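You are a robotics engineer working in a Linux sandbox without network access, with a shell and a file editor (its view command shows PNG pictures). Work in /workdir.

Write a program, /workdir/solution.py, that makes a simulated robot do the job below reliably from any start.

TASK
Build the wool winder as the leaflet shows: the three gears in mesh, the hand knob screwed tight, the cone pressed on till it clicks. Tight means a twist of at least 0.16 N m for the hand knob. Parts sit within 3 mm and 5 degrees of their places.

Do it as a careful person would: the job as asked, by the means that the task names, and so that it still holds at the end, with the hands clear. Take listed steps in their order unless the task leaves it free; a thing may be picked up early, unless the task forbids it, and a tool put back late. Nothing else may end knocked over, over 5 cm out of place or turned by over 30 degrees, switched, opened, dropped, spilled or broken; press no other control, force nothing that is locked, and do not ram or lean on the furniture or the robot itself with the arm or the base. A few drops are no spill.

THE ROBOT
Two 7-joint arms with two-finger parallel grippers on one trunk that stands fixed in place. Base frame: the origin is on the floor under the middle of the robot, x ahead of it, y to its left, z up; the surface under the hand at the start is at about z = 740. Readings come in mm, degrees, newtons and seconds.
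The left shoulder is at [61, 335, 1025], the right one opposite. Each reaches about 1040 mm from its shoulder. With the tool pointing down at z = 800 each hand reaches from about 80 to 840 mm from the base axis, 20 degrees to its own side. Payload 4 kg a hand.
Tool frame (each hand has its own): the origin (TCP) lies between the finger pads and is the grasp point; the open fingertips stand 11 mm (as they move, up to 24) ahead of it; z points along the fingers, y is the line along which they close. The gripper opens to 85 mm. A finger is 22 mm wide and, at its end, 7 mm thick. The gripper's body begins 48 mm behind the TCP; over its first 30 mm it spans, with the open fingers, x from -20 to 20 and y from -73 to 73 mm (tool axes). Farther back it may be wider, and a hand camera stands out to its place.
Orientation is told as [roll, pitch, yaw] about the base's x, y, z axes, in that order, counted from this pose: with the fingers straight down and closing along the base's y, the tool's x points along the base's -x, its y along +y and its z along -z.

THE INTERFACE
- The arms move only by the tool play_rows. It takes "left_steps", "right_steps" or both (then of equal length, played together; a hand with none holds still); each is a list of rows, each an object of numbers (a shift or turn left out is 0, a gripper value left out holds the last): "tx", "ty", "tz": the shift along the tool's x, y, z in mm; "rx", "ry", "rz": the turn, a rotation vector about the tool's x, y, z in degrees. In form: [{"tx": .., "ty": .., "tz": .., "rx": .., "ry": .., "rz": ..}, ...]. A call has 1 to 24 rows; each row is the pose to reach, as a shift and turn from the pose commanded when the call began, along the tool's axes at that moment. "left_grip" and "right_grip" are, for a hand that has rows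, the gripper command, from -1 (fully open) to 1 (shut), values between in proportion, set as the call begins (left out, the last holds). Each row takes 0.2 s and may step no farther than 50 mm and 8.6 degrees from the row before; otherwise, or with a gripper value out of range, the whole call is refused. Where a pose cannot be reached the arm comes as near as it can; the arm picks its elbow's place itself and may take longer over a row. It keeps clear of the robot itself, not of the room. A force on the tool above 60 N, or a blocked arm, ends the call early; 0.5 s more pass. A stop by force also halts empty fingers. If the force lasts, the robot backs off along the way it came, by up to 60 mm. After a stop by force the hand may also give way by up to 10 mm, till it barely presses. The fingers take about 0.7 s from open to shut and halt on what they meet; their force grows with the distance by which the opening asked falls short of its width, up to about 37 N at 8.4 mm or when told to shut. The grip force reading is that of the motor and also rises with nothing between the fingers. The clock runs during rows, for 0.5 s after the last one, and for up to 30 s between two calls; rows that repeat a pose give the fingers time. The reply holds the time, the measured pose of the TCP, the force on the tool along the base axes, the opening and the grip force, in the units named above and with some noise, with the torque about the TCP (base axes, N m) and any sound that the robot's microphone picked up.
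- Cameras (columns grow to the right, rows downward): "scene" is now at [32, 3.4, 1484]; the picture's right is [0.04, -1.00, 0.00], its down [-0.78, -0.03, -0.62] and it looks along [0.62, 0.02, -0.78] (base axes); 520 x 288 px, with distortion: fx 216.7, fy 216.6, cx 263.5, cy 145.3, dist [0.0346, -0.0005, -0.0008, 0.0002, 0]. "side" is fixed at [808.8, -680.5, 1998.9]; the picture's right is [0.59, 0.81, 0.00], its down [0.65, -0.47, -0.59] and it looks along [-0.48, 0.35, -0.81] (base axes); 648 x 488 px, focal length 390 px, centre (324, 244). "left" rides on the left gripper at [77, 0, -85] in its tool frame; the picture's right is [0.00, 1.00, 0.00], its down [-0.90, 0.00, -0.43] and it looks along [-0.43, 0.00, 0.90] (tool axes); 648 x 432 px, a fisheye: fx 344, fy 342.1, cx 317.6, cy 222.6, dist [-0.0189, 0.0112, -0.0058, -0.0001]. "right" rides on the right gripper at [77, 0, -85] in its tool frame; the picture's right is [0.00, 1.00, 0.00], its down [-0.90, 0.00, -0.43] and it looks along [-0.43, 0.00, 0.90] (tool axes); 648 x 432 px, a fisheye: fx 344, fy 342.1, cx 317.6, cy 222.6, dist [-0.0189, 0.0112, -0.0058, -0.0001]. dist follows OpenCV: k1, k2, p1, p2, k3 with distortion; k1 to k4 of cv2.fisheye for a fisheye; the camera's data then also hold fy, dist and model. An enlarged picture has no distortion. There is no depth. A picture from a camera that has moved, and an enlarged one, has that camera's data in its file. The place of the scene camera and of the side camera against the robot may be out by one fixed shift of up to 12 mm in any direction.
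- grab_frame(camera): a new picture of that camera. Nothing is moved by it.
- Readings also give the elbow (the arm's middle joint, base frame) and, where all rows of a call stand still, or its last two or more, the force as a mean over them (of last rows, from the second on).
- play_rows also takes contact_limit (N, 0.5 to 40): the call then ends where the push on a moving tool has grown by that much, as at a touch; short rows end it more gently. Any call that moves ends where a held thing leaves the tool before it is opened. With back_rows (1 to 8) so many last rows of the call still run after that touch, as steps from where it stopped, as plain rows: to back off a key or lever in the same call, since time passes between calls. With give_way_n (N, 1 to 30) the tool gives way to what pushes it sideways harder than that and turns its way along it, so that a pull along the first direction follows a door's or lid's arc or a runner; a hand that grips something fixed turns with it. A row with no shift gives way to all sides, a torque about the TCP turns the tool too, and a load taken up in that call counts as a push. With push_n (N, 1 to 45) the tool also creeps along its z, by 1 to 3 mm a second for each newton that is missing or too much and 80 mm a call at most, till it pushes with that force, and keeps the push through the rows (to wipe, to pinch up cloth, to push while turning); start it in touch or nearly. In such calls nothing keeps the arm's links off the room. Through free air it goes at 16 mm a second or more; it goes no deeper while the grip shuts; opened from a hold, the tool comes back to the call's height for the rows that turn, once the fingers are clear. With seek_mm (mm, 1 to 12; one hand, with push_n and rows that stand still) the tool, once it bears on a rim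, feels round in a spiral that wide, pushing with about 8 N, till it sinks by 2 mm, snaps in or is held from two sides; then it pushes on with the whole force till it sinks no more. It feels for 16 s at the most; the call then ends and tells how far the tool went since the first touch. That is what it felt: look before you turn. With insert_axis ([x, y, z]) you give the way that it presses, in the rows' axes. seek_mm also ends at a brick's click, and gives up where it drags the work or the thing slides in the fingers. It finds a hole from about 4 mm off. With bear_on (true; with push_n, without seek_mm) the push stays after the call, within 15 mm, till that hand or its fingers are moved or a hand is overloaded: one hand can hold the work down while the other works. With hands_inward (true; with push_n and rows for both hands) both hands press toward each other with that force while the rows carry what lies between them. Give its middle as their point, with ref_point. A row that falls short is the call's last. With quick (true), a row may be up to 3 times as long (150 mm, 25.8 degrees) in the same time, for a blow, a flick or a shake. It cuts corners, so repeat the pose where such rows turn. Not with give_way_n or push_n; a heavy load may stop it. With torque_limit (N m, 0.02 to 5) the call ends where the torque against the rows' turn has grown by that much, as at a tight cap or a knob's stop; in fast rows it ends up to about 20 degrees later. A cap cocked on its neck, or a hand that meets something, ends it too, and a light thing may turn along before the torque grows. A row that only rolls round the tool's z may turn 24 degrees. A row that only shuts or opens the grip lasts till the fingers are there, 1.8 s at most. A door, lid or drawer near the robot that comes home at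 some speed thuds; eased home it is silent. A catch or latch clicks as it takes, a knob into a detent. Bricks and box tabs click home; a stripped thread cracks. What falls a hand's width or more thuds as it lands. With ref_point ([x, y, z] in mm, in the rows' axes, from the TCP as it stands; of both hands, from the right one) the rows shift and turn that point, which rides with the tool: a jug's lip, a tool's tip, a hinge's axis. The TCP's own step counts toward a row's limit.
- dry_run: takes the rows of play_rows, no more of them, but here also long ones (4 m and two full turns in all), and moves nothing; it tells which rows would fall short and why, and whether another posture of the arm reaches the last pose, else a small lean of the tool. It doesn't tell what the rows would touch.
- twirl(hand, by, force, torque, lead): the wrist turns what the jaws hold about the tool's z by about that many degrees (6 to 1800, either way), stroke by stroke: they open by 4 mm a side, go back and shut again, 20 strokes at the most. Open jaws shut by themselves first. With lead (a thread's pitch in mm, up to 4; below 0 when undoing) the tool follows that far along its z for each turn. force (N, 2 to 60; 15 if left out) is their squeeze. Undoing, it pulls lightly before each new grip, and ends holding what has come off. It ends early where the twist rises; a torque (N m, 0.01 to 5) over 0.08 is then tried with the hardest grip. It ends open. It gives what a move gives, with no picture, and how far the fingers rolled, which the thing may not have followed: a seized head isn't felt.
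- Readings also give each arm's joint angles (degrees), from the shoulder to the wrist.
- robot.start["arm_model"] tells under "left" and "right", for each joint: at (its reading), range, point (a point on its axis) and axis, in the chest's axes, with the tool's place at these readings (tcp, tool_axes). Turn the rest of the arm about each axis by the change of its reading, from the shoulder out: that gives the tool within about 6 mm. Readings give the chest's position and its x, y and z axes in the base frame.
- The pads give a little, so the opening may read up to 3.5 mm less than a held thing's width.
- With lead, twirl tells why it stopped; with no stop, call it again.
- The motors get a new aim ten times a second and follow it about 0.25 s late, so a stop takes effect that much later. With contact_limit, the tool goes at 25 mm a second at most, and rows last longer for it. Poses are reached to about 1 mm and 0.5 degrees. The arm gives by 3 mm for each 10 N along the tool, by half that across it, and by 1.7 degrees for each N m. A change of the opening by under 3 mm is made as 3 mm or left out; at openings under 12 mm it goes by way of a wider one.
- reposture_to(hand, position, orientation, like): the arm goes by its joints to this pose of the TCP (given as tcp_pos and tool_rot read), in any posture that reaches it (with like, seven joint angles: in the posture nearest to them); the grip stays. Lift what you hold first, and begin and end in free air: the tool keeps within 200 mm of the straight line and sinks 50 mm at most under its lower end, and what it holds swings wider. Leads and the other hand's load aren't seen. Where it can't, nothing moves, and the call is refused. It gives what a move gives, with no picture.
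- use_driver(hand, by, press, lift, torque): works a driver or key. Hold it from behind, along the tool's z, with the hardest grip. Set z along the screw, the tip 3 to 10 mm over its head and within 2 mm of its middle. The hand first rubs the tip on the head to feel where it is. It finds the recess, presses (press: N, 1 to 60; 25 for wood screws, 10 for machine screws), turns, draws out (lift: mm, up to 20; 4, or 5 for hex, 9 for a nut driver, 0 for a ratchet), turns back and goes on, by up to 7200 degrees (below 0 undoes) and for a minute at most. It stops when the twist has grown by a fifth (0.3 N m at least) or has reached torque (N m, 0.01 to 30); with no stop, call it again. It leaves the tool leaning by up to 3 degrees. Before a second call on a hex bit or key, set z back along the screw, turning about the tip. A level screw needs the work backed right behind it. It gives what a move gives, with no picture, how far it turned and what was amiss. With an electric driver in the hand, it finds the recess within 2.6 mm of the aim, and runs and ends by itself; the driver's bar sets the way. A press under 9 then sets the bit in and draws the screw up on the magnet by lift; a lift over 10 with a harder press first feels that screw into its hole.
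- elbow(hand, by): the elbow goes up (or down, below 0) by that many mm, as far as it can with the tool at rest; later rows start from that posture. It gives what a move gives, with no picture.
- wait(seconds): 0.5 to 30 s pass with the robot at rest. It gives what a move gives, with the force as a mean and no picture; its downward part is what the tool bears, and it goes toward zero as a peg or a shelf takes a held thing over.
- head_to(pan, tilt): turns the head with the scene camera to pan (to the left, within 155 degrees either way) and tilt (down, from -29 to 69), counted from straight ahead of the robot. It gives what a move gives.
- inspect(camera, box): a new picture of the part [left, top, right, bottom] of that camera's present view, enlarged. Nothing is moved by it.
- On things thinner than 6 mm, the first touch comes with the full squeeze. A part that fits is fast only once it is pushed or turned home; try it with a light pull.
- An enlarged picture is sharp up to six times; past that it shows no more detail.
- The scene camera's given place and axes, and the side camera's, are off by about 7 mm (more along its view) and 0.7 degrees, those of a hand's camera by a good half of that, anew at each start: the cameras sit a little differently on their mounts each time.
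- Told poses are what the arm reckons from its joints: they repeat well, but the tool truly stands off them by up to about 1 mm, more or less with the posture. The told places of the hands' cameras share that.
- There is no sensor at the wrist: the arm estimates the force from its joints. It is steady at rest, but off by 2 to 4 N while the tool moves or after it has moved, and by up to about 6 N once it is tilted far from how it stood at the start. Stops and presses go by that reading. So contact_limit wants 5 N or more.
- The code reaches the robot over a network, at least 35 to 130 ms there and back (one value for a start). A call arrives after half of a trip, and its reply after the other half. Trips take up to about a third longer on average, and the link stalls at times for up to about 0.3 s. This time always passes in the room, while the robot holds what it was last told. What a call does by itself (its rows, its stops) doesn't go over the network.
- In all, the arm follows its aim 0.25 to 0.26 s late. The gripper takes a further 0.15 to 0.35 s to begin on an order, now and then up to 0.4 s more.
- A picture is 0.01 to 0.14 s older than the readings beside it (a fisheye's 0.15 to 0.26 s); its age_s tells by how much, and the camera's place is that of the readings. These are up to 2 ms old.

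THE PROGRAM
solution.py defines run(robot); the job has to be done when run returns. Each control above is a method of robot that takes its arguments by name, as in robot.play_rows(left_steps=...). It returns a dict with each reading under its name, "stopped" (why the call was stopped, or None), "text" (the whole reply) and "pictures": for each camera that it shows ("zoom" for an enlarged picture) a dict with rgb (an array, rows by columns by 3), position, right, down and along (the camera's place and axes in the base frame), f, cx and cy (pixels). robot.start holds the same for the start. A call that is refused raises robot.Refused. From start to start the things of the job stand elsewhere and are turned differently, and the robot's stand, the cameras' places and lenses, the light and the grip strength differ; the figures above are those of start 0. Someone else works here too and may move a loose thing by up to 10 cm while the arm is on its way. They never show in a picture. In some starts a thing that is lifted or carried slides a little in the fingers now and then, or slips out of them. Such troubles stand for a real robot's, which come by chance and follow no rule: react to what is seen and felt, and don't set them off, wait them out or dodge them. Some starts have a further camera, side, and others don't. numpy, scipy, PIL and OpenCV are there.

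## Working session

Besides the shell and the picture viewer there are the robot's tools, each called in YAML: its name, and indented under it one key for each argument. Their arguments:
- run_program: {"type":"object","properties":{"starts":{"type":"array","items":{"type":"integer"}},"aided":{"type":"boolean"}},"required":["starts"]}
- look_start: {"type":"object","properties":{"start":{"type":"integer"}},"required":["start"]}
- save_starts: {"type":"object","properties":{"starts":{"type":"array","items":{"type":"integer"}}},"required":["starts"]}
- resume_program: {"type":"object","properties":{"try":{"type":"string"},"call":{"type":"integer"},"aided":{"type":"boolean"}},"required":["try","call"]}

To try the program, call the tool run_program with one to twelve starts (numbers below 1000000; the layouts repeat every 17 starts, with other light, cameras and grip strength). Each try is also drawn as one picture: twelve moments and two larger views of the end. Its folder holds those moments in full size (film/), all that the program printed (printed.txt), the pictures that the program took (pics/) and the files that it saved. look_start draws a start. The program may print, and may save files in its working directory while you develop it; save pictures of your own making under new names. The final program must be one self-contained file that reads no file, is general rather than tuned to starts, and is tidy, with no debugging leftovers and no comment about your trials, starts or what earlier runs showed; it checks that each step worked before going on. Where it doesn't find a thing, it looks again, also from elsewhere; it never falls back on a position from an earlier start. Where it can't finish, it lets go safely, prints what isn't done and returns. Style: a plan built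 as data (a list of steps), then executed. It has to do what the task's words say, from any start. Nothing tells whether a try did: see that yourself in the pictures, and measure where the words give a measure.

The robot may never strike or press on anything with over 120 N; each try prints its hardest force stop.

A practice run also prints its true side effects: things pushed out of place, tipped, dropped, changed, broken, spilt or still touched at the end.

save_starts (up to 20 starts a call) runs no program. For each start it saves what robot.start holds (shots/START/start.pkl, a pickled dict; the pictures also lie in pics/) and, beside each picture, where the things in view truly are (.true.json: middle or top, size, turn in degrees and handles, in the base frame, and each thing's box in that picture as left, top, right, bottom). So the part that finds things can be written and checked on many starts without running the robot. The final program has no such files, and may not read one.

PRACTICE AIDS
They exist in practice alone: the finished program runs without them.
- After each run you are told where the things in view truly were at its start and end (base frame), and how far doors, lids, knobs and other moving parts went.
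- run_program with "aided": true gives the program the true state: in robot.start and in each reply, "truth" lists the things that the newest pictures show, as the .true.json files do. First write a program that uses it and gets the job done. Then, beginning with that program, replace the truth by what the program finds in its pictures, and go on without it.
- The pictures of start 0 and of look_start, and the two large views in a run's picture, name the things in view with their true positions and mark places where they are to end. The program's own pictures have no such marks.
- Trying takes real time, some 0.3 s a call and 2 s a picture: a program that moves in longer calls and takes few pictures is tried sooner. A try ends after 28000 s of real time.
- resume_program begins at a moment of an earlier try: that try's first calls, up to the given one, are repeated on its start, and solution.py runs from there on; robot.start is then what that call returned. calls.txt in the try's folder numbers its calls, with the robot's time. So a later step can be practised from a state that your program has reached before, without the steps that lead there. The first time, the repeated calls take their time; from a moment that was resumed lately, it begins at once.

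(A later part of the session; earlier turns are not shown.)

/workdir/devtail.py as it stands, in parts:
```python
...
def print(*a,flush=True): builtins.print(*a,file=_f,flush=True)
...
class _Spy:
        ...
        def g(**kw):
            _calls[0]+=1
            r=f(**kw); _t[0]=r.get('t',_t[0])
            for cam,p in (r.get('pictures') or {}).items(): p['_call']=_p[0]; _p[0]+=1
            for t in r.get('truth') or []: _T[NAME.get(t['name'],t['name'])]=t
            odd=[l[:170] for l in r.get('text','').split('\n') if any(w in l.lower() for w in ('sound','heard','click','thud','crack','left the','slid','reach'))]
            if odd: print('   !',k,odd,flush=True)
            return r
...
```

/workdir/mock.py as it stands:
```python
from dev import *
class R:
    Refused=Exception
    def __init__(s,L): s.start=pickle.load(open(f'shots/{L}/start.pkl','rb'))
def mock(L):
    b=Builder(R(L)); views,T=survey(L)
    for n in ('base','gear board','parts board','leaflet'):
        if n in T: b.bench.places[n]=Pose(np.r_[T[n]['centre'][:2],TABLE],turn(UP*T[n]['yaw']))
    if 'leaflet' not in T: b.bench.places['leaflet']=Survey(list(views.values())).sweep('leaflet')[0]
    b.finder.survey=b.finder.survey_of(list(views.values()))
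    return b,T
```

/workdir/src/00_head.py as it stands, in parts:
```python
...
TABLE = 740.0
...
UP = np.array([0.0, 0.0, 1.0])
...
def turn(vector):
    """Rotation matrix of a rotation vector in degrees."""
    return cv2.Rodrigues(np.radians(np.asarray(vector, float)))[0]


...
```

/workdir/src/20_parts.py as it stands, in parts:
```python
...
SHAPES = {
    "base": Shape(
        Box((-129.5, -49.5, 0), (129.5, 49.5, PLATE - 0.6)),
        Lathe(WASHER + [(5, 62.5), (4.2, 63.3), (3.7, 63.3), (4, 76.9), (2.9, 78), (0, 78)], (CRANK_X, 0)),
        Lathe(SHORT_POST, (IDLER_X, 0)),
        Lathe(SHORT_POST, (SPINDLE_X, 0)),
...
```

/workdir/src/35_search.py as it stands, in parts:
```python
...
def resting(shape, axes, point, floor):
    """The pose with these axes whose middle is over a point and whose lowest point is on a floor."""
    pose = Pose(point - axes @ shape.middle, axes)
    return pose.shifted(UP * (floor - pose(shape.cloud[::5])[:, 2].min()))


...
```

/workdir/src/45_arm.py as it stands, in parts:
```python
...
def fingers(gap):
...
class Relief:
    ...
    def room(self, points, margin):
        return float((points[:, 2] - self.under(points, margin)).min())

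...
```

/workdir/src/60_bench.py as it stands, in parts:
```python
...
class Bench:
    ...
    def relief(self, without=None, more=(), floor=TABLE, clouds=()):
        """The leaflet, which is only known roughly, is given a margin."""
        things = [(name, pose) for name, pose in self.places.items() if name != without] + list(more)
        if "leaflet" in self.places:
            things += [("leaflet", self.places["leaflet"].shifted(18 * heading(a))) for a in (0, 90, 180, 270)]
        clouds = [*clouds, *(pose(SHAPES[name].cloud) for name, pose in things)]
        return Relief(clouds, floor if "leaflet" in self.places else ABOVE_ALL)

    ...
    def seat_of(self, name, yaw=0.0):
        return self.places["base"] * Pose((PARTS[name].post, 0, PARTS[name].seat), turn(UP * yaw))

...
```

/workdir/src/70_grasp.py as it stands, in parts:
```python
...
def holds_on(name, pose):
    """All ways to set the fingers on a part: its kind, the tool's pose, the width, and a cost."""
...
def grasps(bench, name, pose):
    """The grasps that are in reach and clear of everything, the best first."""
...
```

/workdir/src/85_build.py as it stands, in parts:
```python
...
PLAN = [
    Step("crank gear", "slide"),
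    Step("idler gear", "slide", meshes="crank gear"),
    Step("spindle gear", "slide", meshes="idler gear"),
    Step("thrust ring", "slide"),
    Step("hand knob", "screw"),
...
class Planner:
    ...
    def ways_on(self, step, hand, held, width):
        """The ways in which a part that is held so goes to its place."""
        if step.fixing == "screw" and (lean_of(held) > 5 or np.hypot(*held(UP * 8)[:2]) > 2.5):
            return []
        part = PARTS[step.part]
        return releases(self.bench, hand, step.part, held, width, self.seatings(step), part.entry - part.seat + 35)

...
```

```bash
cd /workdir; cat > t.py <<'EOF'
from mock import *
b,T=mock(13); b.bench.places['crank gear']=b.bench.seat_of('crank gear'); b.bench.places['idler gear']=b.bench.seat_of('idler gear')
n='spindle gear'; st=PLAN[2]
for xy in ((700,-40),(480,-20),(600,-20)):
  p=b.bench.places[n]=resting(SHAPES[n],turn(UP*30)@turn((0,102,0)),np.array([*xy,0.]),TABLE)
  bare=b.bench.relief(n)
  print(p.p,p(UP*44),sorted(set((k[1:3],k[4],round(bare.room(t(fingers(round(w)).cloud),2),1)) for k,t,w,c in holds_on(n,p) if k[4]<7)))
  G=grasps(b.bench,n,p); print(len(G),[(g.kind,g.hand.side,len(b.planner.ways_on(st,g.hand,g.part,g.width))) for g in G[:12]])
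EOF
python3 t.py
```

```text
[674.16 -54.92 758.82] [711.44 -33.4  749.68] [((44, 45), 3, -1.2), ((44, 45), 5, -2.3), ((44, 60), 3, 0.1), ((44, 60), 5, -1.4), ((44, 75), 3, 2.0), ((44, 75), 5, 0.2), ((44, 90), 3, 4.5), ((44, 90), 5, 2.5), ((50, 45), 3, -2.4), ((50, 45), 5, -3.5), ((50, 60), 3, -1.2), ((50, 60), 5, -2.6), ((50, 75), 3, 0.8), ((50, 75), 5, -1.0), ((50, 90), 3, 3.2), ((50, 90), 5, 1.3)]
0 []
[454.16 -34.92 758.82] [491.44 -13.4  749.68] [((44, 45), 3, -1.2), ((44, 45), 5, -2.3), ((44, 60), 3, 0.1), ((44, 60), 5, -1.4), ((44, 75), 3, 2.0), ((44, 75), 5, 0.2), ((44, 90), 3, 4.5), ((44, 90), 5, 2.5), ((50, 45), 3, -2.4), ((50, 45), 5, -3.5), ((50, 60), 3, -1.2), ((50, 60), 5, -2.6), ((50, 75), 3, 0.8), ((50, 75), 5, -1.0), ((50, 90), 3, 3.2), ((50, 90), 5, 1.3)]
15 [(('side', 44, 90, 1, 5), 'left', 0), (('side', 44, 90, -1, 5), 'left', 0), (('side', 44, 90, -1, 5), 'right', 0), (('side', 44, 75, 1, 3), 'left', 0), (('side', 50, 90, 1, 5), 'left', 0), (('side', 44, 90, 1, 3), 'left', 0), (('side', 44, 75, -1, 3), 'left', 1), (('side', 50, 90, -1, 5), 'left', 1), (('side', 44, 75, -1, 3), 'right', 1), (('side', 50, 90, -1, 5), 'right', 0), (('side', 44, 90, -1, 3), 'left', 0), (('side', 44, 90, -1, 3), 'right', 0)]
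[574.16 -34.92 758.82] [611.44 -13.4  749.68] [((44, 45), 3, -1.2), ((44, 45), 5, -2.3), ((44, 60), 3, 0.1), ((44, 60), 5, -1.4), ((44, 75), 3, 2.0), ((44, 75), 5, 0.2), ((44, 90), 3, 4.5), ((44, 90), 5, 2.5), ((50, 45), 3, -2.4), ((50, 45), 5, -3.5), ((50, 60), 3, -1.2), ((50, 60), 5, -2.6), ((50, 75), 3, 0.8), ((50, 75), 5, -1.0), ((50, 90), 3, 3.2), ((50, 90), 5, 1.3)]
12 [(('side', 44, 90, 1, 5), 'left', 0), (('side', 44, 90, -1, 5), 'left', 0), (('side', 50, 90, 1, 5), 'left', 0), (('side', 44, 90, -1, 5), 'right', 0), (('side', 44, 90, 1, 3), 'left', 0), (('side', 50, 90, -1, 5), 'left', 1), (('side', 44, 90, -1, 3), 'left', 0), (('side', 50, 90, 1, 3), 'left', 0), (('side', 44, 90, -1, 3), 'right', 0), (('side', 50, 90, -1, 5), 'right', 0), (('side', 50, 90, -1, 3), 'left', 1), (('side', 50, 90, -1, 3), 'right', 0)]
```

```bash
cd /workdir; ls; wc -l src/*.py devtail.py; cat build.sh; ls runs | tail -20
```

```text
__pycache__
build.sh
colours.pkl
dev.py
devtail.py
ed.py
geo0.pkl
hand0.pkl
lib0.py
local.pkl
mock.py
mont.py
mount0.pkl
old_80_build.txt
pics
runs
shots
solution.py
src
start0
survey.py
surveytail.py
t.py
t2.py
v
   101 src/00_head.py
   200 src/10_shapes.py
    64 src/20_parts.py
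   184 src/30_fit.py
   115 src/35_search.py
   155 src/38_survey.py
   332 src/45_arm.py
   129 src/60_bench.py
   226 src/65_finder.py
   116 src/70_grasp.py
   132 src/80_build.py
   333 src/85_build.py
    51 devtail.py
  2138 total
#!/bin/sh
cd /workdir; cat src/*.py ${1:-devtail.py} > solution.py; python3 -m py_compile solution.py
012_start17
012_start18
012_start19
012_start20
012_start21
012_start22
012_start23
012_start24
012_start25
013_start26
013_start27
013_start28
013_start29
013_start30
013_start31
013_start32
013_start33
014_start13
015_start0
015_start2
```

```bash
cd /workdir; cat src/00_head.py src/10_shapes.py src/20_parts.py
```

```text
"""Builds the wool winder: finds each part by its edges, takes it, and seats it on the base."""
import copy
import math
from dataclasses import dataclass
from functools import cached_property, lru_cache
from itertools import product

import cv2
import numpy as np
from scipy.spatial import cKDTree
from scipy.spatial.transform import Rotation

TABLE = 740.0
BOARD = 8.0
UP = np.array([0.0, 0.0, 1.0])
HANDS = ("left", "right")


class Trouble(Exception):
    """A step did not work out."""


# ---------------------------------------------------------------- geometry

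def unit(v):
    v = np.asarray(v, float)
    return v / (np.linalg.norm(v, axis=-1, keepdims=True) + 1e-12)


def turn(vector):
    """Rotation matrix of a rotation vector in degrees."""
    return cv2.Rodrigues(np.radians(np.asarray(vector, float)))[0]


def turn_of(matrix):
    """Rotation vector, in degrees, of a rotation matrix."""
    return Rotation.from_matrix(matrix).as_rotvec(degrees=True)


def heading(degrees):
    return np.array([math.cos(math.radians(degrees)), math.sin(math.radians(degrees)), 0.0])


def bearing(v):
    return math.degrees(math.atan2(v[1], v[0]))


def angle_between(a, b):
    return math.degrees(math.acos(np.clip(unit(a) @ unit(b), -1, 1)))


def swing(a, b):
    """The shortest rotation that takes direction a to direction b."""
    axis = np.cross(a, b)
    if np.linalg.norm(axis) < 1e-9:
        axis = np.cross(a, [1.0, 0.3, 0.0])
    return turn(unit(axis) * angle_between(a, b))


def wrap(value, period=360.0):
    return (value + period / 2) % period - period / 2


class Pose:
    """A place p and axes R (as columns)."""

    def __init__(self, p=(0, 0, 0), R=None):
        self.p = np.array(p, float)
        self.R = np.eye(3) if R is None else np.array(R, float)

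    def __call__(self, points):
        return np.asarray(points, float) @ self.R.T + self.p

    def __mul__(self, other):
        return Pose(self(other.p), self.R @ other.R)

    def inverse(self):
        return Pose(-self.R.T @ self.p, self.R.T)

    def local(self, points):
        return (np.asarray(points, float) - self.p) @ self.R

    def shifted(self, by):
        return Pose(self.p + by, self.R)

    def turned(self, matrix, about=None):
        about = self.p if about is None else about
        return Pose(about + matrix @ (self.p - about), matrix @ self.R)

    @property
    def axis(self):
        return self.R[:, 2]

    @property
    def tilt(self):
        return angle_between(self.axis, UP)

    @property
    def yaw(self):
        return bearing((swing(self.axis, UP) @ self.R)[:, 0])


# ---------------------------------------------------------------- shapes

def along_lines(starts, ends, spacing):
    """Points and directions along straight lines."""
    points, directions = [], []
    for a, b in zip(np.asarray(starts, float), np.asarray(ends, float)):
        n = max(1, round(np.linalg.norm(b - a) / spacing))
        points.append(a + np.outer((np.arange(n) + 0.5) / n, b - a))
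        directions.append(np.tile(unit(b - a), (n, 1)))
    return np.vstack(points), np.vstack(directions)


class Lathe:
    """A turned body. Its profile (r, z) runs from the bottom, outwards, up and inwards again."""

    GRID = 8.0

    def __init__(self, profile, at=(0.0, 0.0)):
        self.profile = np.array(profile, float)
        self.at = np.array([*at, 0.0])
        self.low = self.profile[:, 1].min()
        self.surface_line = along_lines(self.profile[:-1], self.profile[1:], 0.5)[0]
        cells = (self.profile - (0, self.low)) * self.GRID
        section = np.zeros((int(cells[:, 1].max()) + 3, int(cells[:, 0].max()) + 3), np.uint8)
        cv2.fillPoly(section, [np.round(cells).astype(np.int32)], 1)
        self.section = cv2.erode(section, np.ones((3, 3), np.uint8)).astype(bool)
        self.section[0] = False

    def contains(self, points):
        q = points - self.at
        row = np.clip((q[..., 2] - self.low) * self.GRID + 0.5, 0, self.section.shape[0] - 1)
        column = np.minimum(np.hypot(q[..., 0], q[..., 1]) * self.GRID + 0.5, self.section.shape[1] - 1)
        return self.section[row.astype(int), column.astype(int)]

    def edges(self, eye, spacing, coarse):
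        """Rims, and the outline as it is seen from the eye."""
        eye = eye - self.at
        found, last = [], np.array([-9.0, -9.0])
        for corner in self.profile:
            r, z = corner
            if r <= 0 or (coarse and np.linalg.norm(corner - last) < 2.2):
                continue
            last = corner
            a = np.linspace(0, 2 * np.pi, max(10, round(2 * np.pi * r / spacing)), endpoint=False)
            found.append((np.c_[r * np.cos(a), r * np.sin(a), np.full(len(a), z)],
                          np.c_[-np.sin(a), np.cos(a), np.zeros(len(a))]))
        for (r0, z0), (r1, z1) in zip(self.profile, self.profile[1:]):
            if z1 - z0 < 1.9:
                continue
            cosine = (r0 + (r1 - r0) / (z1 - z0) * (eye[2] - z0)) / (math.hypot(eye[0], eye[1]) + 1e-9)
            if abs(cosine) < 0.97:
                for side in (-1, 1):
                    out = heading(bearing(eye) + side * math.degrees(math.acos(cosine)))
                    found.append(along_lines([out * r0 + UP * z0], [out * r1 + UP * z1], spacing * 0.7))
        return np.vstack([p for p, _ in found]) + self.at, np.vstack([d for _, d in found])

    def surface(self, spacing):
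        rims = along_lines(self.profile[:-1], self.profile[1:], spacing)[0]
        rings = []
        for r, z in np.vstack([rims, self.profile]):
            a = np.linspace(0, 2 * np.pi, max(1, round(2 * np.pi * r / spacing)), endpoint=False)
            rings.append(np.c_[r * np.cos(a), r * np.sin(a), np.full(len(a), z)])
        return np.vstack(rings) + self.at


class Teeth:
    """A toothed disc. The flank lists (radius, half width) from root to tip; a tooth lies on x."""

    def __init__(self, count, flank, low, high):
        self.count, self.flank, self.low, self.high = count, np.array(flank, float), low, high
        self.root, self.radius = self.flank[0, 0], self.flank[-1, 0]
        tooth = np.vstack([self.flank * (1, -1), self.flank[::-1]])
        tooth = np.c_[np.sqrt(tooth[:, 0] ** 2 - tooth[:, 1] ** 2), tooth[:, 1], np.zeros(len(tooth))]
        self.outline = np.vstack([tooth @ turn(UP * 360 * k / count).T for k in range(count)])
        self.samples = {}

    def contains(self, points):
        r = np.hypot(points[..., 0], points[..., 1])
        inside = (points[..., 2] > self.low + 0.1) & (points[..., 2] < self.high - 0.1) & (r < self.radius - 0.1)
        q, r = points[inside], r[inside]
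        off = np.abs(wrap(np.arctan2(q[:, 1], q[:, 0]), 2 * np.pi / self.count)) * r
        inside[inside] = (r < self.root - 0.1) | (off < np.interp(r, *self.flank.T) - 0.1)
        return inside

    def edges(self, eye, spacing, coarse):
        if spacing not in self.samples:
            self.samples[spacing] = along_lines(self.outline, np.roll(self.outline, -1, 0), spacing)
        points, directions = self.samples[spacing]
        if coarse:
            flanks = np.abs(np.sum(unit(points) * directions, 1)) > 0.7
            points, directions = points[flanks][::3], directions[flanks][::3]
        tips = self.outline[np.hypot(*self.outline[:, :2].T) > self.radius - 0.01][::2 if coarse else 1]
        sideways = np.abs(unit(eye)[2]) < 0.85
        posts = along_lines(tips + UP * self.low, tips + UP * self.high, spacing * 3)
        return (np.vstack([points + UP * self.high, points + UP * self.low] + [posts[0]] * int(sideways)),
                np.vstack([directions, directions] + [posts[1]] * int(sideways)))

    def surface(self, spacing):
        return Lathe([(0, self.low), (self.radius, self.low), (self.radius, self.high), (0, self.high)]).surface(spacing)


class Box:
    """A box between two corners; its edges are those of its outline on the table."""

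    def __init__(self, least, most):
        self.least, self.most = np.minimum(least, most).astype(float), np.maximum(least, most).astype(float)

    def contains(self, points):
        return ((points > self.least + 0.2) & (points < self.most - 0.2)).all(-1)

    def edges(self, eye, spacing, coarse):
        corners = np.where([(1, 1, 0), (0, 1, 0), (0, 0, 0), (1, 0, 0)], self.most, self.least)
        points, directions = along_lines(corners, np.roll(corners, 1, 0), spacing * 3)
        facing = np.sum(np.cross(UP, directions) * (eye - points), 1) > 0
        return points + np.outer(~facing, UP * (self.most - self.least)), directions

    def surface(self, spacing):
        ticks = [np.linspace(a, b, math.ceil((b - a) / spacing) + 1) for a, b in zip(self.least, self.most)]
        points = np.stack(np.meshgrid(*ticks), -1).reshape(-1, 3)
        return points[~self.contains(points)]


class Shape:
    """Solids that make up one thing; z runs up along its axis from its foot. Veils only hide edges."""

    def __init__(self, *solids, veils=(), spacing=3.0):
        self.solids, self.veils = solids, tuple(veils)
        self.teeth = next((s.count for s in solids if isinstance(s, Teeth)), 0)
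        self.round = len(solids) == 1 and isinstance(solids[0], Lathe)
        self.cloud = np.vstack([s.surface(spacing) for s in solids])
        self.height = self.cloud[:, 2].max()
        self.radius = np.hypot(*self.cloud[:, :2].T).max()
        self.middle = UP * (self.height + self.cloud[:, 2].min()) / 2
        self.size = np.linalg.norm(self.cloud - self.middle, axis=1).max()

    @property
    def body(self):
        return next(s for s in self.solids if isinstance(s, Lathe))

    def contains(self, points):
        return np.logical_or.reduce([s.contains(points) for s in self.solids + self.veils])

    def width(self, low, high):
        """The greatest diameter of its turned middle, or of its teeth, between two heights."""
        radii, heights = self.body.surface_line.T
        teeth = [s.radius for s in self.solids if isinstance(s, Teeth) and s.high > low]
        return 2 * max([*radii[(heights >= low) & (heights <= high)], *teeth])

    def hides(self, points, eye):
        """Which points, given in the shape's axes, it hides from the eye."""
        way = unit(eye - points)
        nearest = np.sum((self.middle - points) * way, 1)
        chord = self.size ** 2 - np.sum((points + nearest[:, None] * way - self.middle) ** 2, 1)
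        hidden = (chord > 0) & (nearest + np.sqrt(np.abs(chord)) > 0)
        steps = np.maximum(nearest - np.sqrt(np.abs(chord)), 0)[hidden, None]
        steps = steps + np.r_[0.6, 1.5, np.arange(3.0, min(2 * self.size, 120), 3.0)]
        hidden[hidden] = self.contains(points[hidden, None] + steps[..., None] * way[hidden, None]).any(1)
        return hidden

    def edges(self, eye, spacing, coarse=False):
        """Points and directions of the edges that the eye sees, all in the shape's axes."""
        found = [s.edges(eye, spacing, coarse) for s in self.solids]
        points, directions = np.vstack([p for p, _ in found]), np.vstack([d for _, d in found])
        seen = ~self.hides(points, eye) & (np.abs(np.sum(unit(eye - points) * directions, 1)) < 0.93)
        return points[seen], directions[seen]


class Easel:
    """A board that leans back, along y, on a flat foot."""

    round = False

    def __init__(self, half_width, half_depth, height, lean):
        self.half_width, self.half_depth, self.height = half_width, half_depth, height
        self.slope = math.tan(math.radians(lean))
        self.middle, self.size = UP * height / 2, math.hypot(half_width, half_depth, height / 2)
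        across, up = (a.ravel() for a in np.meshgrid(np.linspace(-1, 1, 85), np.linspace(0, 1, 60)))
        face = self.face(across, up)
        back = face[:, 1].max() * up + half_depth * (1 - up)
        self.cloud = np.vstack([face, np.c_[face[:, 0], back, face[:, 2]]])

    def face(self, across, up):
        """Points of the board; its width runs from -1 to 1 and its height from 0 to 1."""
        across, up = (a.ravel() for a in np.broadcast_arrays(across, up))
        return np.c_[across * self.half_width, up * self.height * self.slope - self.half_depth, up * self.height]

    def hides(self, points, eye):
        normal, corner = np.array([0.0, -1.0, self.slope]), self.face(0.0, 0.0)[0]
        share = (corner - points) @ normal / ((eye - points) @ normal + 1e-9)
        x, _, z = (points + share[:, None] * (eye - points)).T
        return (share > 0.005) & (share < 1) & (np.abs(x) < self.half_width) & (z > 0) & (z < self.height)

    def edges(self, eye, spacing, coarse=False):
        board = self.face([-1, 1, 1, -1], [0, 0, 1, 1])
        foot = np.array([(-1, -1, 0), (-1, 1, 0), (1, 1, 0), (1, -1, 0)]) * (self.half_width, self.half_depth, 0)
        points, directions = along_lines([*board, *foot[:3]], [*np.roll(board, 1, 0), *foot[1:]], spacing * 5)
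        seen = ~self.hides(points, eye)
        return points[seen], directions[seen]


PLATE, SEAT, PEG = 14.0, 16.0, 15.0
CRANK_X, IDLER_X, SPINDLE_X, SOCKET_X = -67.5, 7.5, 43.5, 110.5
WASHER = [(0, PLATE), (11, PLATE), (11, SEAT - 1), (10, SEAT), (5, SEAT)]
SHORT_POST = WASHER + [(5, 36.8), (3.8, 38), (0, 38)]
SHAPES = {
    "base": Shape(
        Box((-129.5, -49.5, 0), (129.5, 49.5, PLATE - 0.6)),
        Lathe(WASHER + [(5, 62.5), (4.2, 63.3), (3.7, 63.3), (4, 76.9), (2.9, 78), (0, 78)], (CRANK_X, 0)),
        Lathe(SHORT_POST, (IDLER_X, 0)),
        Lathe(SHORT_POST, (SPINDLE_X, 0)),
        Lathe([(0, PLATE), (12, PLATE), (12, 29), (11.1, 30), (6.1, 30), (5.4, 29.3), (5.4, 16), (0, 16)], (SOCKET_X, 0))),
    "crank gear": Shape(
        Teeth(36, [(50.35, 2.65), (54.1, 1.9), (56.65, 0.75)], 0, 12),
        Lathe([(5.3, 12), (12, 12), (12, 41.1), (11, 42), (6, 42), (5.3, 41.4)]),
        Lathe([(0, 12), (4.9, 12), (4.9, 16), (8, 19.5), (8, 37.7), (5, 42), (0, 42)], (-41, 0))),
    "idler gear": Shape(
        Teeth(14, [(17.35, 2.3), (21.1, 1.9), (23.65, 0.75)], 0, 12),
        Lathe([(5.3, 12), (10, 12), (10, 24.1), (9, 25), (6, 25), (5.3, 24.4)])),
    "spindle gear": Shape(
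        Teeth(10, [(11.35, 2.2), (15.1, 1.9), (17.65, 0.75)], 0, 12),
        Lathe([(5.3, 12), (10.5, 12), (10.5, 25), (10.5, 27.7), (9.2, 29), (7, 29), (7, 59.7), (5.7, 61), (0, 61)])),
    "thrust ring": Shape(Lathe([(5.3, 0.6), (6, 0), (12.4, 0), (13, 0.6), (13, 4.4), (12.4, 5), (6, 5), (5.3, 4.4)])),
    "hand knob": Shape(Lathe([(4.4, 0), (8.8, 0), (8.8, 5.8), (13.8, 6), (13.9, 15.2), (13, 16), (4.4, 16)])),
    "platter": Shape(Lathe([(7.3, 0), (40, 0), (41, 0.9), (41, 5.1), (40, 6), (16, 6), (16, 19.1), (15, 20), (8, 20), (7.3, 19.4)])),
    "winding cone": Shape(Lathe([(7.3, 0.9), (8.6, 0), (17, 0), (18.2, 1), (13.5, 81), (15, 87), (12, 90), (0, 90)])),
    "yarn guide": Shape(Lathe([(0, 0), (4, 0), (5, 1), (5, 15), (7.5, 15), (7.5, 60), (10.8, 60), (10.8, 65), (6.5, 69), (6.5, 72),
                               (10.8, 76), (10.8, 81), (9, 83), (0, 83)])),
    "gear board": Shape(Box((-95, -110, 0), (95, 110, BOARD))),
    "parts board": Shape(
        Box((-95, -110, 0), (95, 110, BOARD)),
        Lathe([(0, BOARD), (8.5, BOARD), (8.5, PEG), (4, PEG), (4, 22), (2.8, 23), (0, 23)], (55, 0)),
        Lathe([(0, BOARD), (12.6, BOARD), (12.6, 24), (11.8, 25), (5.5, 25)], (60, 70))),
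    "leaflet": Easel(210, 96, 265, lean=30),
}


@dataclass(frozen=True)
class Part:
    """Where a part belongs on the base, and how the fingers take it."""
    post: float         # the place of its axis along the base
    seat: float         # the height of its foot when it is home
    entry: float        # the height of its foot when it meets its post
    tips: tuple         # heights above its foot for the fingertips, in a grip from above
    sides: tuple = ()   # heights above its foot for a grip from the side
    unders: tuple = ()  # heights above its foot for the fingertips, when it lies upside down
    leans: tuple = ()   # tilts at which it likes to rest, each with the number of directions to try
    rest: float = 0.0   # how far above its seat it stops till it is screwed home


PARTS = {
    "crank gear": Part(CRANK_X, seat=SEAT, entry=78, tips=(19, 26), leans=((8, 6),)),
    "idler gear": Part(IDLER_X, seat=SEAT, entry=38, tips=(13.5, 17), sides=(6,), unders=(19, 11),
                       leans=((18, 8), (136, 12), (180, 1))),
    "spindle gear": Part(SPINDLE_X, seat=SEAT, entry=38, tips=(36, 46), sides=(44, 50), unders=(19,), leans=((95, 36),)),
    "thrust ring": Part(CRANK_X, seat=SEAT + 42, entry=78, tips=(0.3, 1.6), sides=(2.5,), leans=((20, 8),)),
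    "hand knob": Part(CRANK_X, seat=SEAT + 48, entry=78, tips=(4, 9.5), sides=(10,), unders=(14, 11),
                      leans=((20, 8), (68, 16), (90, 16), (180, 1)), rest=7.5),
    "platter": Part(SPINDLE_X, seat=SEAT + 29, entry=SEAT + 61, tips=(8, 12), sides=(3,), unders=(14, 7),
                    leans=((11, 8), (151, 12), (180, 1))),
    "winding cone": Part(SPINDLE_X, seat=SEAT + 49, entry=SEAT + 61, tips=(57,), sides=(45, 58, 32), unders=(25,), leans=((93, 48),)),
    "yarn guide": Part(SOCKET_X, seat=15, entry=30, tips=(59,), sides=(70.5, 44), unders=(40,), leans=((90, 60),)),
}
OUTLINES = {"crank gear": Shape(*SHAPES["crank gear"].solids[:2])}
```

```bash
cd /workdir; cat src/30_fit.py src/35_search.py
```

```text
# ---------------------------------------------------------------- pictures

class View:
    """A picture and its camera. The mount is the camera's true pose in its told axes."""

    def __init__(self, picture, mount=None, frame=None):
        self.picture = picture
        self.rgb = picture["rgb"]
        self.height, self.width = self.rgb.shape[:2]
        self.focal = np.array([picture["f"], picture.get("fy", picture["f"])], float)
        self.centre = np.array([picture["cx"], picture["cy"]], float)
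        self.dist = picture.get("dist")
        axes = np.array([picture["right"], picture["down"], picture["along"]], float).T
        self.told = Pose(picture["position"], Rotation.from_matrix(axes).as_matrix())
        if frame:
            self.told = frame.inverse() * self.told
        self.mount = mount
        self.remount()
        self.tone = cv2.GaussianBlur(np.log(self.rgb.astype(np.float32) + 14), (0, 0), 0.9)
        self.blockers = []

    def remount(self):
        self.camera = self.told * self.mount if self.mount else self.told

    def bend(self, r):
        """Distance from the picture's centre, in focal lengths, of a ray whose slope is r."""
        if self.dist is None:
            return r
        k = self.dist
        if self.picture.get("model") == "fisheye":
            a = np.arctan(r)
            return a * (1 + k[0] * a ** 2 + k[1] * a ** 4 + k[2] * a ** 6 + k[3] * a ** 8)
        r = np.minimum(r, 3.0)
        return r * (1 + k[0] * r ** 2 + k[1] * r ** 4)

    def project(self, points):
        q = self.camera.local(points)
        slope = q[..., :2] / np.maximum(q[..., 2:], 1.0)
        r = np.linalg.norm(slope, axis=-1, keepdims=True) + 1e-9
        return self.centre + self.focal * slope * self.bend(r) / r

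    def rays(self, pixels):
        bent = (np.asarray(pixels, float) - self.centre) / self.focal
        r = np.linalg.norm(bent, axis=-1, keepdims=True) + 1e-9
        slopes = np.tan(np.linspace(0, 1.24, 600))
        slope = bent / r * (r if self.dist is None else np.interp(r, self.bend(slopes), slopes))
        return unit(np.concatenate([slope, np.ones_like(r)], -1)) @ self.camera.R.T

    def on_level(self, pixels, z):
        rays = self.rays(pixels)
        return self.camera.p + rays * ((z - self.camera.p[2]) / np.minimum(rays[..., 2:], -0.05))

    def scale(self, point):
        """Pixels to the millimetre at a point."""
        way = unit(point - self.camera.p)
        across = unit(np.cross(way, self.camera.R[:, 1]))
        steps = self.project(point + np.array([across, np.cross(way, across)])) - self.project(point)
        return math.sqrt(abs(np.linalg.det(steps))) + 1e-6

    def shows(self, points, margin=3):
        u, v = self.project(points).T
        seen = (u > margin) & (v > margin) & (u < self.width - margin) & (v < self.height - margin)
        for shape, pose in self.blockers:
            seen &= ~shape.hides(pose.local(points), pose.local(self.camera.p))
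        return seen

    def steps_across(self, pixels, normals, reach):
        """Offsets and strengths of the steps in colour along each normal."""
        offsets = np.arange(-reach - 2, reach + 3, dtype=np.float32)
        line = pixels[:, None] + offsets[:, None] * normals[:, None]
        tangents = (normals[:, ::-1] * (1, -1))[:, None]
        tone = sum(cv2.remap(self.tone, (line + s * tangents).astype(np.float32), None, cv2.INTER_LINEAR,
                             borderMode=cv2.BORDER_REPLICATE) for s in (-1.5, 0, 1.5)) / 3
        slope = np.linalg.norm(tone[:, 2:] - tone[:, :-2], axis=2)
        before, here, after = slope[:, :-2], slope[:, 1:-1], slope[:, 2:]
        floor = 0.02 + 2.5 * np.percentile(slope, 30)
        strength = (here > before) * (here >= after) * here ** 3 / (here ** 3 + floor ** 3)
        shift = (after - before) / (2 * (2 * here - before - after) + 1e-6)
        return offsets[2:-2] + np.clip(shift, -0.5, 0.5), strength


class Trace:
    """The edges of a shape in one view, with the steps in colour that lie near them."""

    def __init__(self, view, shape, pose, reach):
        self.view, self.scale = view, view.scale(pose(shape.middle))
        spacing = 1.5 if shape.size < 50 and self.scale > 1.6 else 2.5
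        points, directions = shape.edges(pose.local(view.camera.p), spacing)
        seen = view.shows(pose(points))
        self.points, directions = points[seen], directions[seen]
        self.usable = len(self.points) >= 12
        if self.usable:
            self.pixels = view.project(pose(self.points))
            tangents = unit(view.project(pose(self.points + 0.05 * directions)) - self.pixels)
            self.normals = tangents[:, ::-1] * (1, -1)
            self.offsets, self.strengths = view.steps_across(self.pixels, self.normals, math.ceil(reach * self.scale) + 2)

    def across(self, world):
        return np.sum((self.view.project(world) - self.pixels) * self.normals, 1)

    def pull(self, pose, blur):
        """For each edge point: where it is, its gradient, how far off the step is, and its weight."""
        world = pose(self.points)
        now = self.across(world)
        gradient = np.stack([self.across(world + 0.05 * e) - now for e in np.eye(3)], 1) / 0.05
        sigma = max(blur * self.scale, 0.7)
        gaps = self.offsets - now[:, None]
        odds = self.strengths * np.exp(-0.5 * (gaps / sigma) ** 2)
        total = odds.sum(1)
        weight = total / (total + 0.15) / sigma ** 2 * 120 / max(len(world), 120)
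        return world, gradient, (odds * gaps).sum(1) / (total + 1e-9), weight

    def match(self, pose):
        """The share of the edges that the picture bears out, less what chance would give."""
        if not self.usable:
            return 0.0
        gaps = self.offsets - self.across(pose(self.points))[:, None]
        near = max(0.22 * self.scale, 0.8)
        hit, *beside = ((self.strengths * np.exp(-0.5 * ((gaps - s) / near) ** 4)).max(1).mean()
                        for s in (0, -3 * near, 3 * near))
        return float(hit - 0.5 * np.mean(beside))


FREE = (20.0, 20.0, 20.0, 20.0, 20.0, 20.0)


def fit(shape, pose, views, slack=FREE, blurs=(1.5, 0.7, 0.3, 0.15), mount=None):
    """Moves a pose till the shape's edges lie on those in the views; gives it and its match.

    The slack tells how far (mm, degrees) it may be off along and about the axes. Each view may
    be off a little by itself, most along its line of sight. A given mount, that of the views'
    camera, is fitted as well, in place.
    """
    spread = np.r_[slack, [4.0] * 3, [0.5] * 3] if mount else np.r_[slack, [1e-4] * 6]
    firmness = np.diag(np.r_[spread ** -2.0, np.zeros(3 * len(views))])
    firmness[3:6, 3:6] += 1e5 * shape.round * np.outer(pose.axis, pose.axis)
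    for k, view in enumerate(views):
        sight = pose(shape.middle) - view.camera.p
        depth = 0.04 * sight / min(shape.size, 60)
        firmness[12 + 3 * k:15 + 3 * k, 12 + 3 * k:15 + 3 * k] = np.linalg.inv(0.04 * np.eye(3) + np.outer(depth, depth))
    moved = np.zeros(len(firmness))
    drifts = moved[12:].reshape(-1, 3)
    if mount:
        moved[6:12] = np.r_[mount.p, turn_of(mount.R)]
    traces = []
    for blur in blurs:
        traces = [Trace(view, shape, pose.shifted(drift), max(3 * blur, 1.0)) for view, drift in zip(views, drifts)]
        for _ in range(5):
            normal, side = firmness.copy(), -firmness @ moved
            middle = pose(shape.middle)
            for k, trace in enumerate(traces):
                if not trace.usable:
                    continue
                world, gradient, gap, weight = trace.pull(pose.shifted(drifts[k]), blur)
                camera = trace.view.camera
                rows = np.zeros((len(gap), len(moved)))
                rows[:, 0:3] = rows[:, 12 + 3 * k:15 + 3 * k] = gradient
                rows[:, 3:6] = np.radians(np.cross(world - middle, gradient))
                rows[:, 6:9] = -gradient @ camera.R
                rows[:, 9:12] = -np.radians(np.cross(world - camera.p, gradient) @ camera.R)
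                normal += rows.T @ (rows * weight[:, None])
                side += rows.T @ (gap * weight)
            step = np.linalg.solve(normal, side)
            moved += step
            pose = pose.turned(turn(step[3:6]), middle).shifted(step[:3])
            if mount:
                mount.p, mount.R = moved[6:9].copy(), turn(moved[9:12])
                for view in views:
                    view.remount()
    matches = [trace.match(pose.shifted(drift)) for trace, drift in zip(traces, drifts)]
    return pose, float(np.average(matches, weights=[len(trace.points) + 1e-6 for trace in traces]))


def fit_teeth(shape, pose, views, slack=FREE, blurs=(0.7, 0.3, 0.15)):
    """As fit, for a gear whose turn about its axis may be off by any part of a tooth."""
    if not shape.teeth:
        return fit(shape, pose, views, slack, blurs)
    pose, match = fit(shape, pose, views, slack, blurs)
    if match > 0.68:
        return pose, match
    starts = [pose * Pose(R=turn(UP * 90 * k / shape.teeth)) for k in (1, -1, 2)]
    return max([(pose, match)] + [fit(shape, start, views, slack, blurs[-4:]) for start in starts], key=lambda found: found[1])


# ---------------------------------------------------------------- searching a picture

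ANY_LEANS = [(lean, max(1, round(20 * math.sin(math.radians(lean))))) for lean in range(15, 181, 15)]


def stances(name, leans):
    """The axes of a part at some tilts, each in a number of directions."""
    shape = SHAPES[name]
    spins = [turn(UP * 120 * k / shape.teeth) for k in range(3)] if shape.teeth else [np.eye(3)]
    return [turn(UP * 360 * k / count) @ turn((0, lean, 0)) @ spin for lean, count in leans for k in range(count)
            for spin in spins[:3 if abs(lean - 90) > 35 else 1] if lean <= 90 or name != "thrust ring"]


def resting(shape, axes, point, floor):
    """The pose with these axes whose middle is over a point and whose lowest point is on a floor."""
    pose = Pose(point - axes @ shape.middle, axes)
    return pose.shifted(UP * (floor - pose(shape.cloud[::5])[:, 2].min()))


class Search:
    """Matches the outlines of things against one view."""

    BINS = 8

    def __init__(self, view, floor):
        self.view, self.floor = view, floor
        middle = view.on_level([view.width / 2, view.height / 2], floor)
        self.shrink = min(1.0, 1.3 / view.scale(middle))
        tone = cv2.resize(np.log(view.rgb.astype(np.float32) + 14), None, fx=self.shrink, fy=self.shrink,
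                          interpolation=cv2.INTER_AREA)
        self.tone = cv2.GaussianBlur(tone, (0, 0), 0.7)
        gx, gy = (cv2.Sobel(self.tone, cv2.CV_32F, *d) / 4 for d in ((1, 0), (0, 1)))
        xx, yy, xy = (gx * gx).sum(2), (gy * gy).sum(2), (gx * gy).sum(2)
        floor = (0.04 + 3 * np.percentile(np.sqrt(xx + yy), 30)) ** 2
        self.edges = []
        for a in np.arange(self.BINS) * np.pi / self.BINS:
            across = (xx - yy) * np.float32(math.cos(2 * a)) + xy * np.float32(2 * math.sin(2 * a))
            edge = np.maximum(across / (xx + yy + 1e-9), 0) ** 2 * (xx + yy) / (xx + yy + floor)
            self.edges.append(cv2.GaussianBlur(edge, (0, 0), 0.8) - 0.6 * cv2.GaussianBlur(edge, (0, 0), 4))

    def to_view(self, cells):
        return (np.asarray(cells) + 0.5) / self.shrink - 0.5

    def to_cells(self, pixels):
        return (pixels + 0.5) * self.shrink - 0.5

    def place(self, shape, axes, cell):
        """The pose of a thing that rests with these axes and has its middle at a cell."""
        height = resting(shape, axes, np.zeros(3), self.floor)(shape.middle)[2]
        return Pose(self.view.on_level(self.to_view(cell), height) - axes @ shape.middle, axes)

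    def slide(self, shape, pose, reach, keep=90):
        """The best score of a pose's outline when slid over the picture, and the slide, in cells."""
        points, directions = shape.edges(pose.local(self.view.camera.p), 2.5 if shape.size < 40 else 4.0, coarse=True)
        chosen = np.unique(np.linspace(0, len(points) - 1, keep).astype(int))
        pixels = self.view.project(pose(points[chosen]))
        tangents = self.view.project(pose(points[chosen] + 0.05 * directions[chosen])) - pixels
        bins = np.round(np.arctan2(tangents[:, 0], -tangents[:, 1]) / np.pi * self.BINS).astype(int) % self.BINS
        total = np.zeros((2 * reach + 1, 2 * reach + 1), np.float32)
        height, width = self.tone.shape[:2]
        for (u, v), k in zip(np.round(self.to_cells(pixels)).astype(int) - reach, bins):
            top, left = max(v, 0), max(u, 0)
            bottom, right = min(v + 2 * reach + 1, height), min(u + 2 * reach + 1, width)
            if top < bottom and left < right:
                total[top - v:bottom - v, left - u:right - u] += self.edges[k][top:bottom, left:right]
        row, column = np.unravel_index(total.argmax(), total.shape)
        return total[row, column] / len(chosen), np.array([column, row]) - reach

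    def around(self, name, leans, point, reach, keep=4):
        """The likeliest poses of a thing whose middle lies within some millimetres of a point."""
        shape = OUTLINES.get(name, SHAPES[name])
        cell = np.round(self.to_cells(self.view.project(point))).astype(int)
        found = []
        for axes in stances(name, leans):
            score, slide = self.slide(shape, self.place(shape, axes, cell), math.ceil(reach * self.shrink * self.view.scale(point)))
            found.append((score, axes, cell + slide))
        kept = []
        for _, axes, middle in sorted(found, key=lambda f: -f[0]):
            if len(kept) < 2 * keep and all(angle_between(axes[:, 2], other.axis) > 14 for _, other in kept):
                score, slide = self.slide(shape, self.place(shape, axes, middle), 4, keep=200)
                kept.append((score, self.place(shape, axes, middle + slide)))
        return [pose for _, pose in sorted(kept, key=lambda f: -f[0])[:keep]]


def turn_to_handle(pose, view):
    """The crank gear's pose, turned by whole teeth so that its red handle lies where the view shows it."""
    gear = SHAPES["crank gear"]
    handle = gear.solids[2].at + np.outer(np.arange(22, 42, 4), UP)

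    def redness(turned):
        tone = cv2.remap(view.tone, view.project(turned(handle)).astype(np.float32)[None], None, cv2.INTER_LINEAR)[0]
        return np.mean(tone[:, 0] + tone[:, 2] - 2 * tone[:, 1])

    turns = [pose * Pose(R=turn(UP * 360 * k / gear.teeth)) for k in range(gear.teeth)]
    reds = np.array([redness(turned) for turned in turns])
    return turns[int(np.argmax(np.roll(reds, 1) + 1.5 * reds + np.roll(reds, -1)))]


def identify(name, view, point, reach, floor):
    """The pose of a part near a point in a view, and its match."""
    shape, search, best = OUTLINES.get(name, SHAPES[name]), Search(view, floor), (-math.inf, None, 0.0)
    for leans in ([(0, 1), *PARTS[name].leans], ANY_LEANS):
        for start in search.around(name, leans, point, reach):
            pose, match = fit_teeth(shape, start, [view], (6, 6, 8, 12, 12, 12), (2.2, 1.4, 0.7, 0.3, 0.15))
            evidence = (match - 0.25) * len(shape.edges(pose.local(view.camera.p), 2.5)[0]) ** 0.5
            log("  cand", name, pose(shape.middle), pose.tilt, match, evidence)
            if evidence > best[0]:
                best = (evidence, pose, match)
        if best[2] > 0.55:
            break
    _, pose, match = best
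    if name == "thrust ring" and pose.tilt > 90:
        pose = pose.turned(turn(180 * pose.R[:, 0]), pose(shape.middle))
    return (turn_to_handle(pose, view) if name == "crank gear" else pose), match
```

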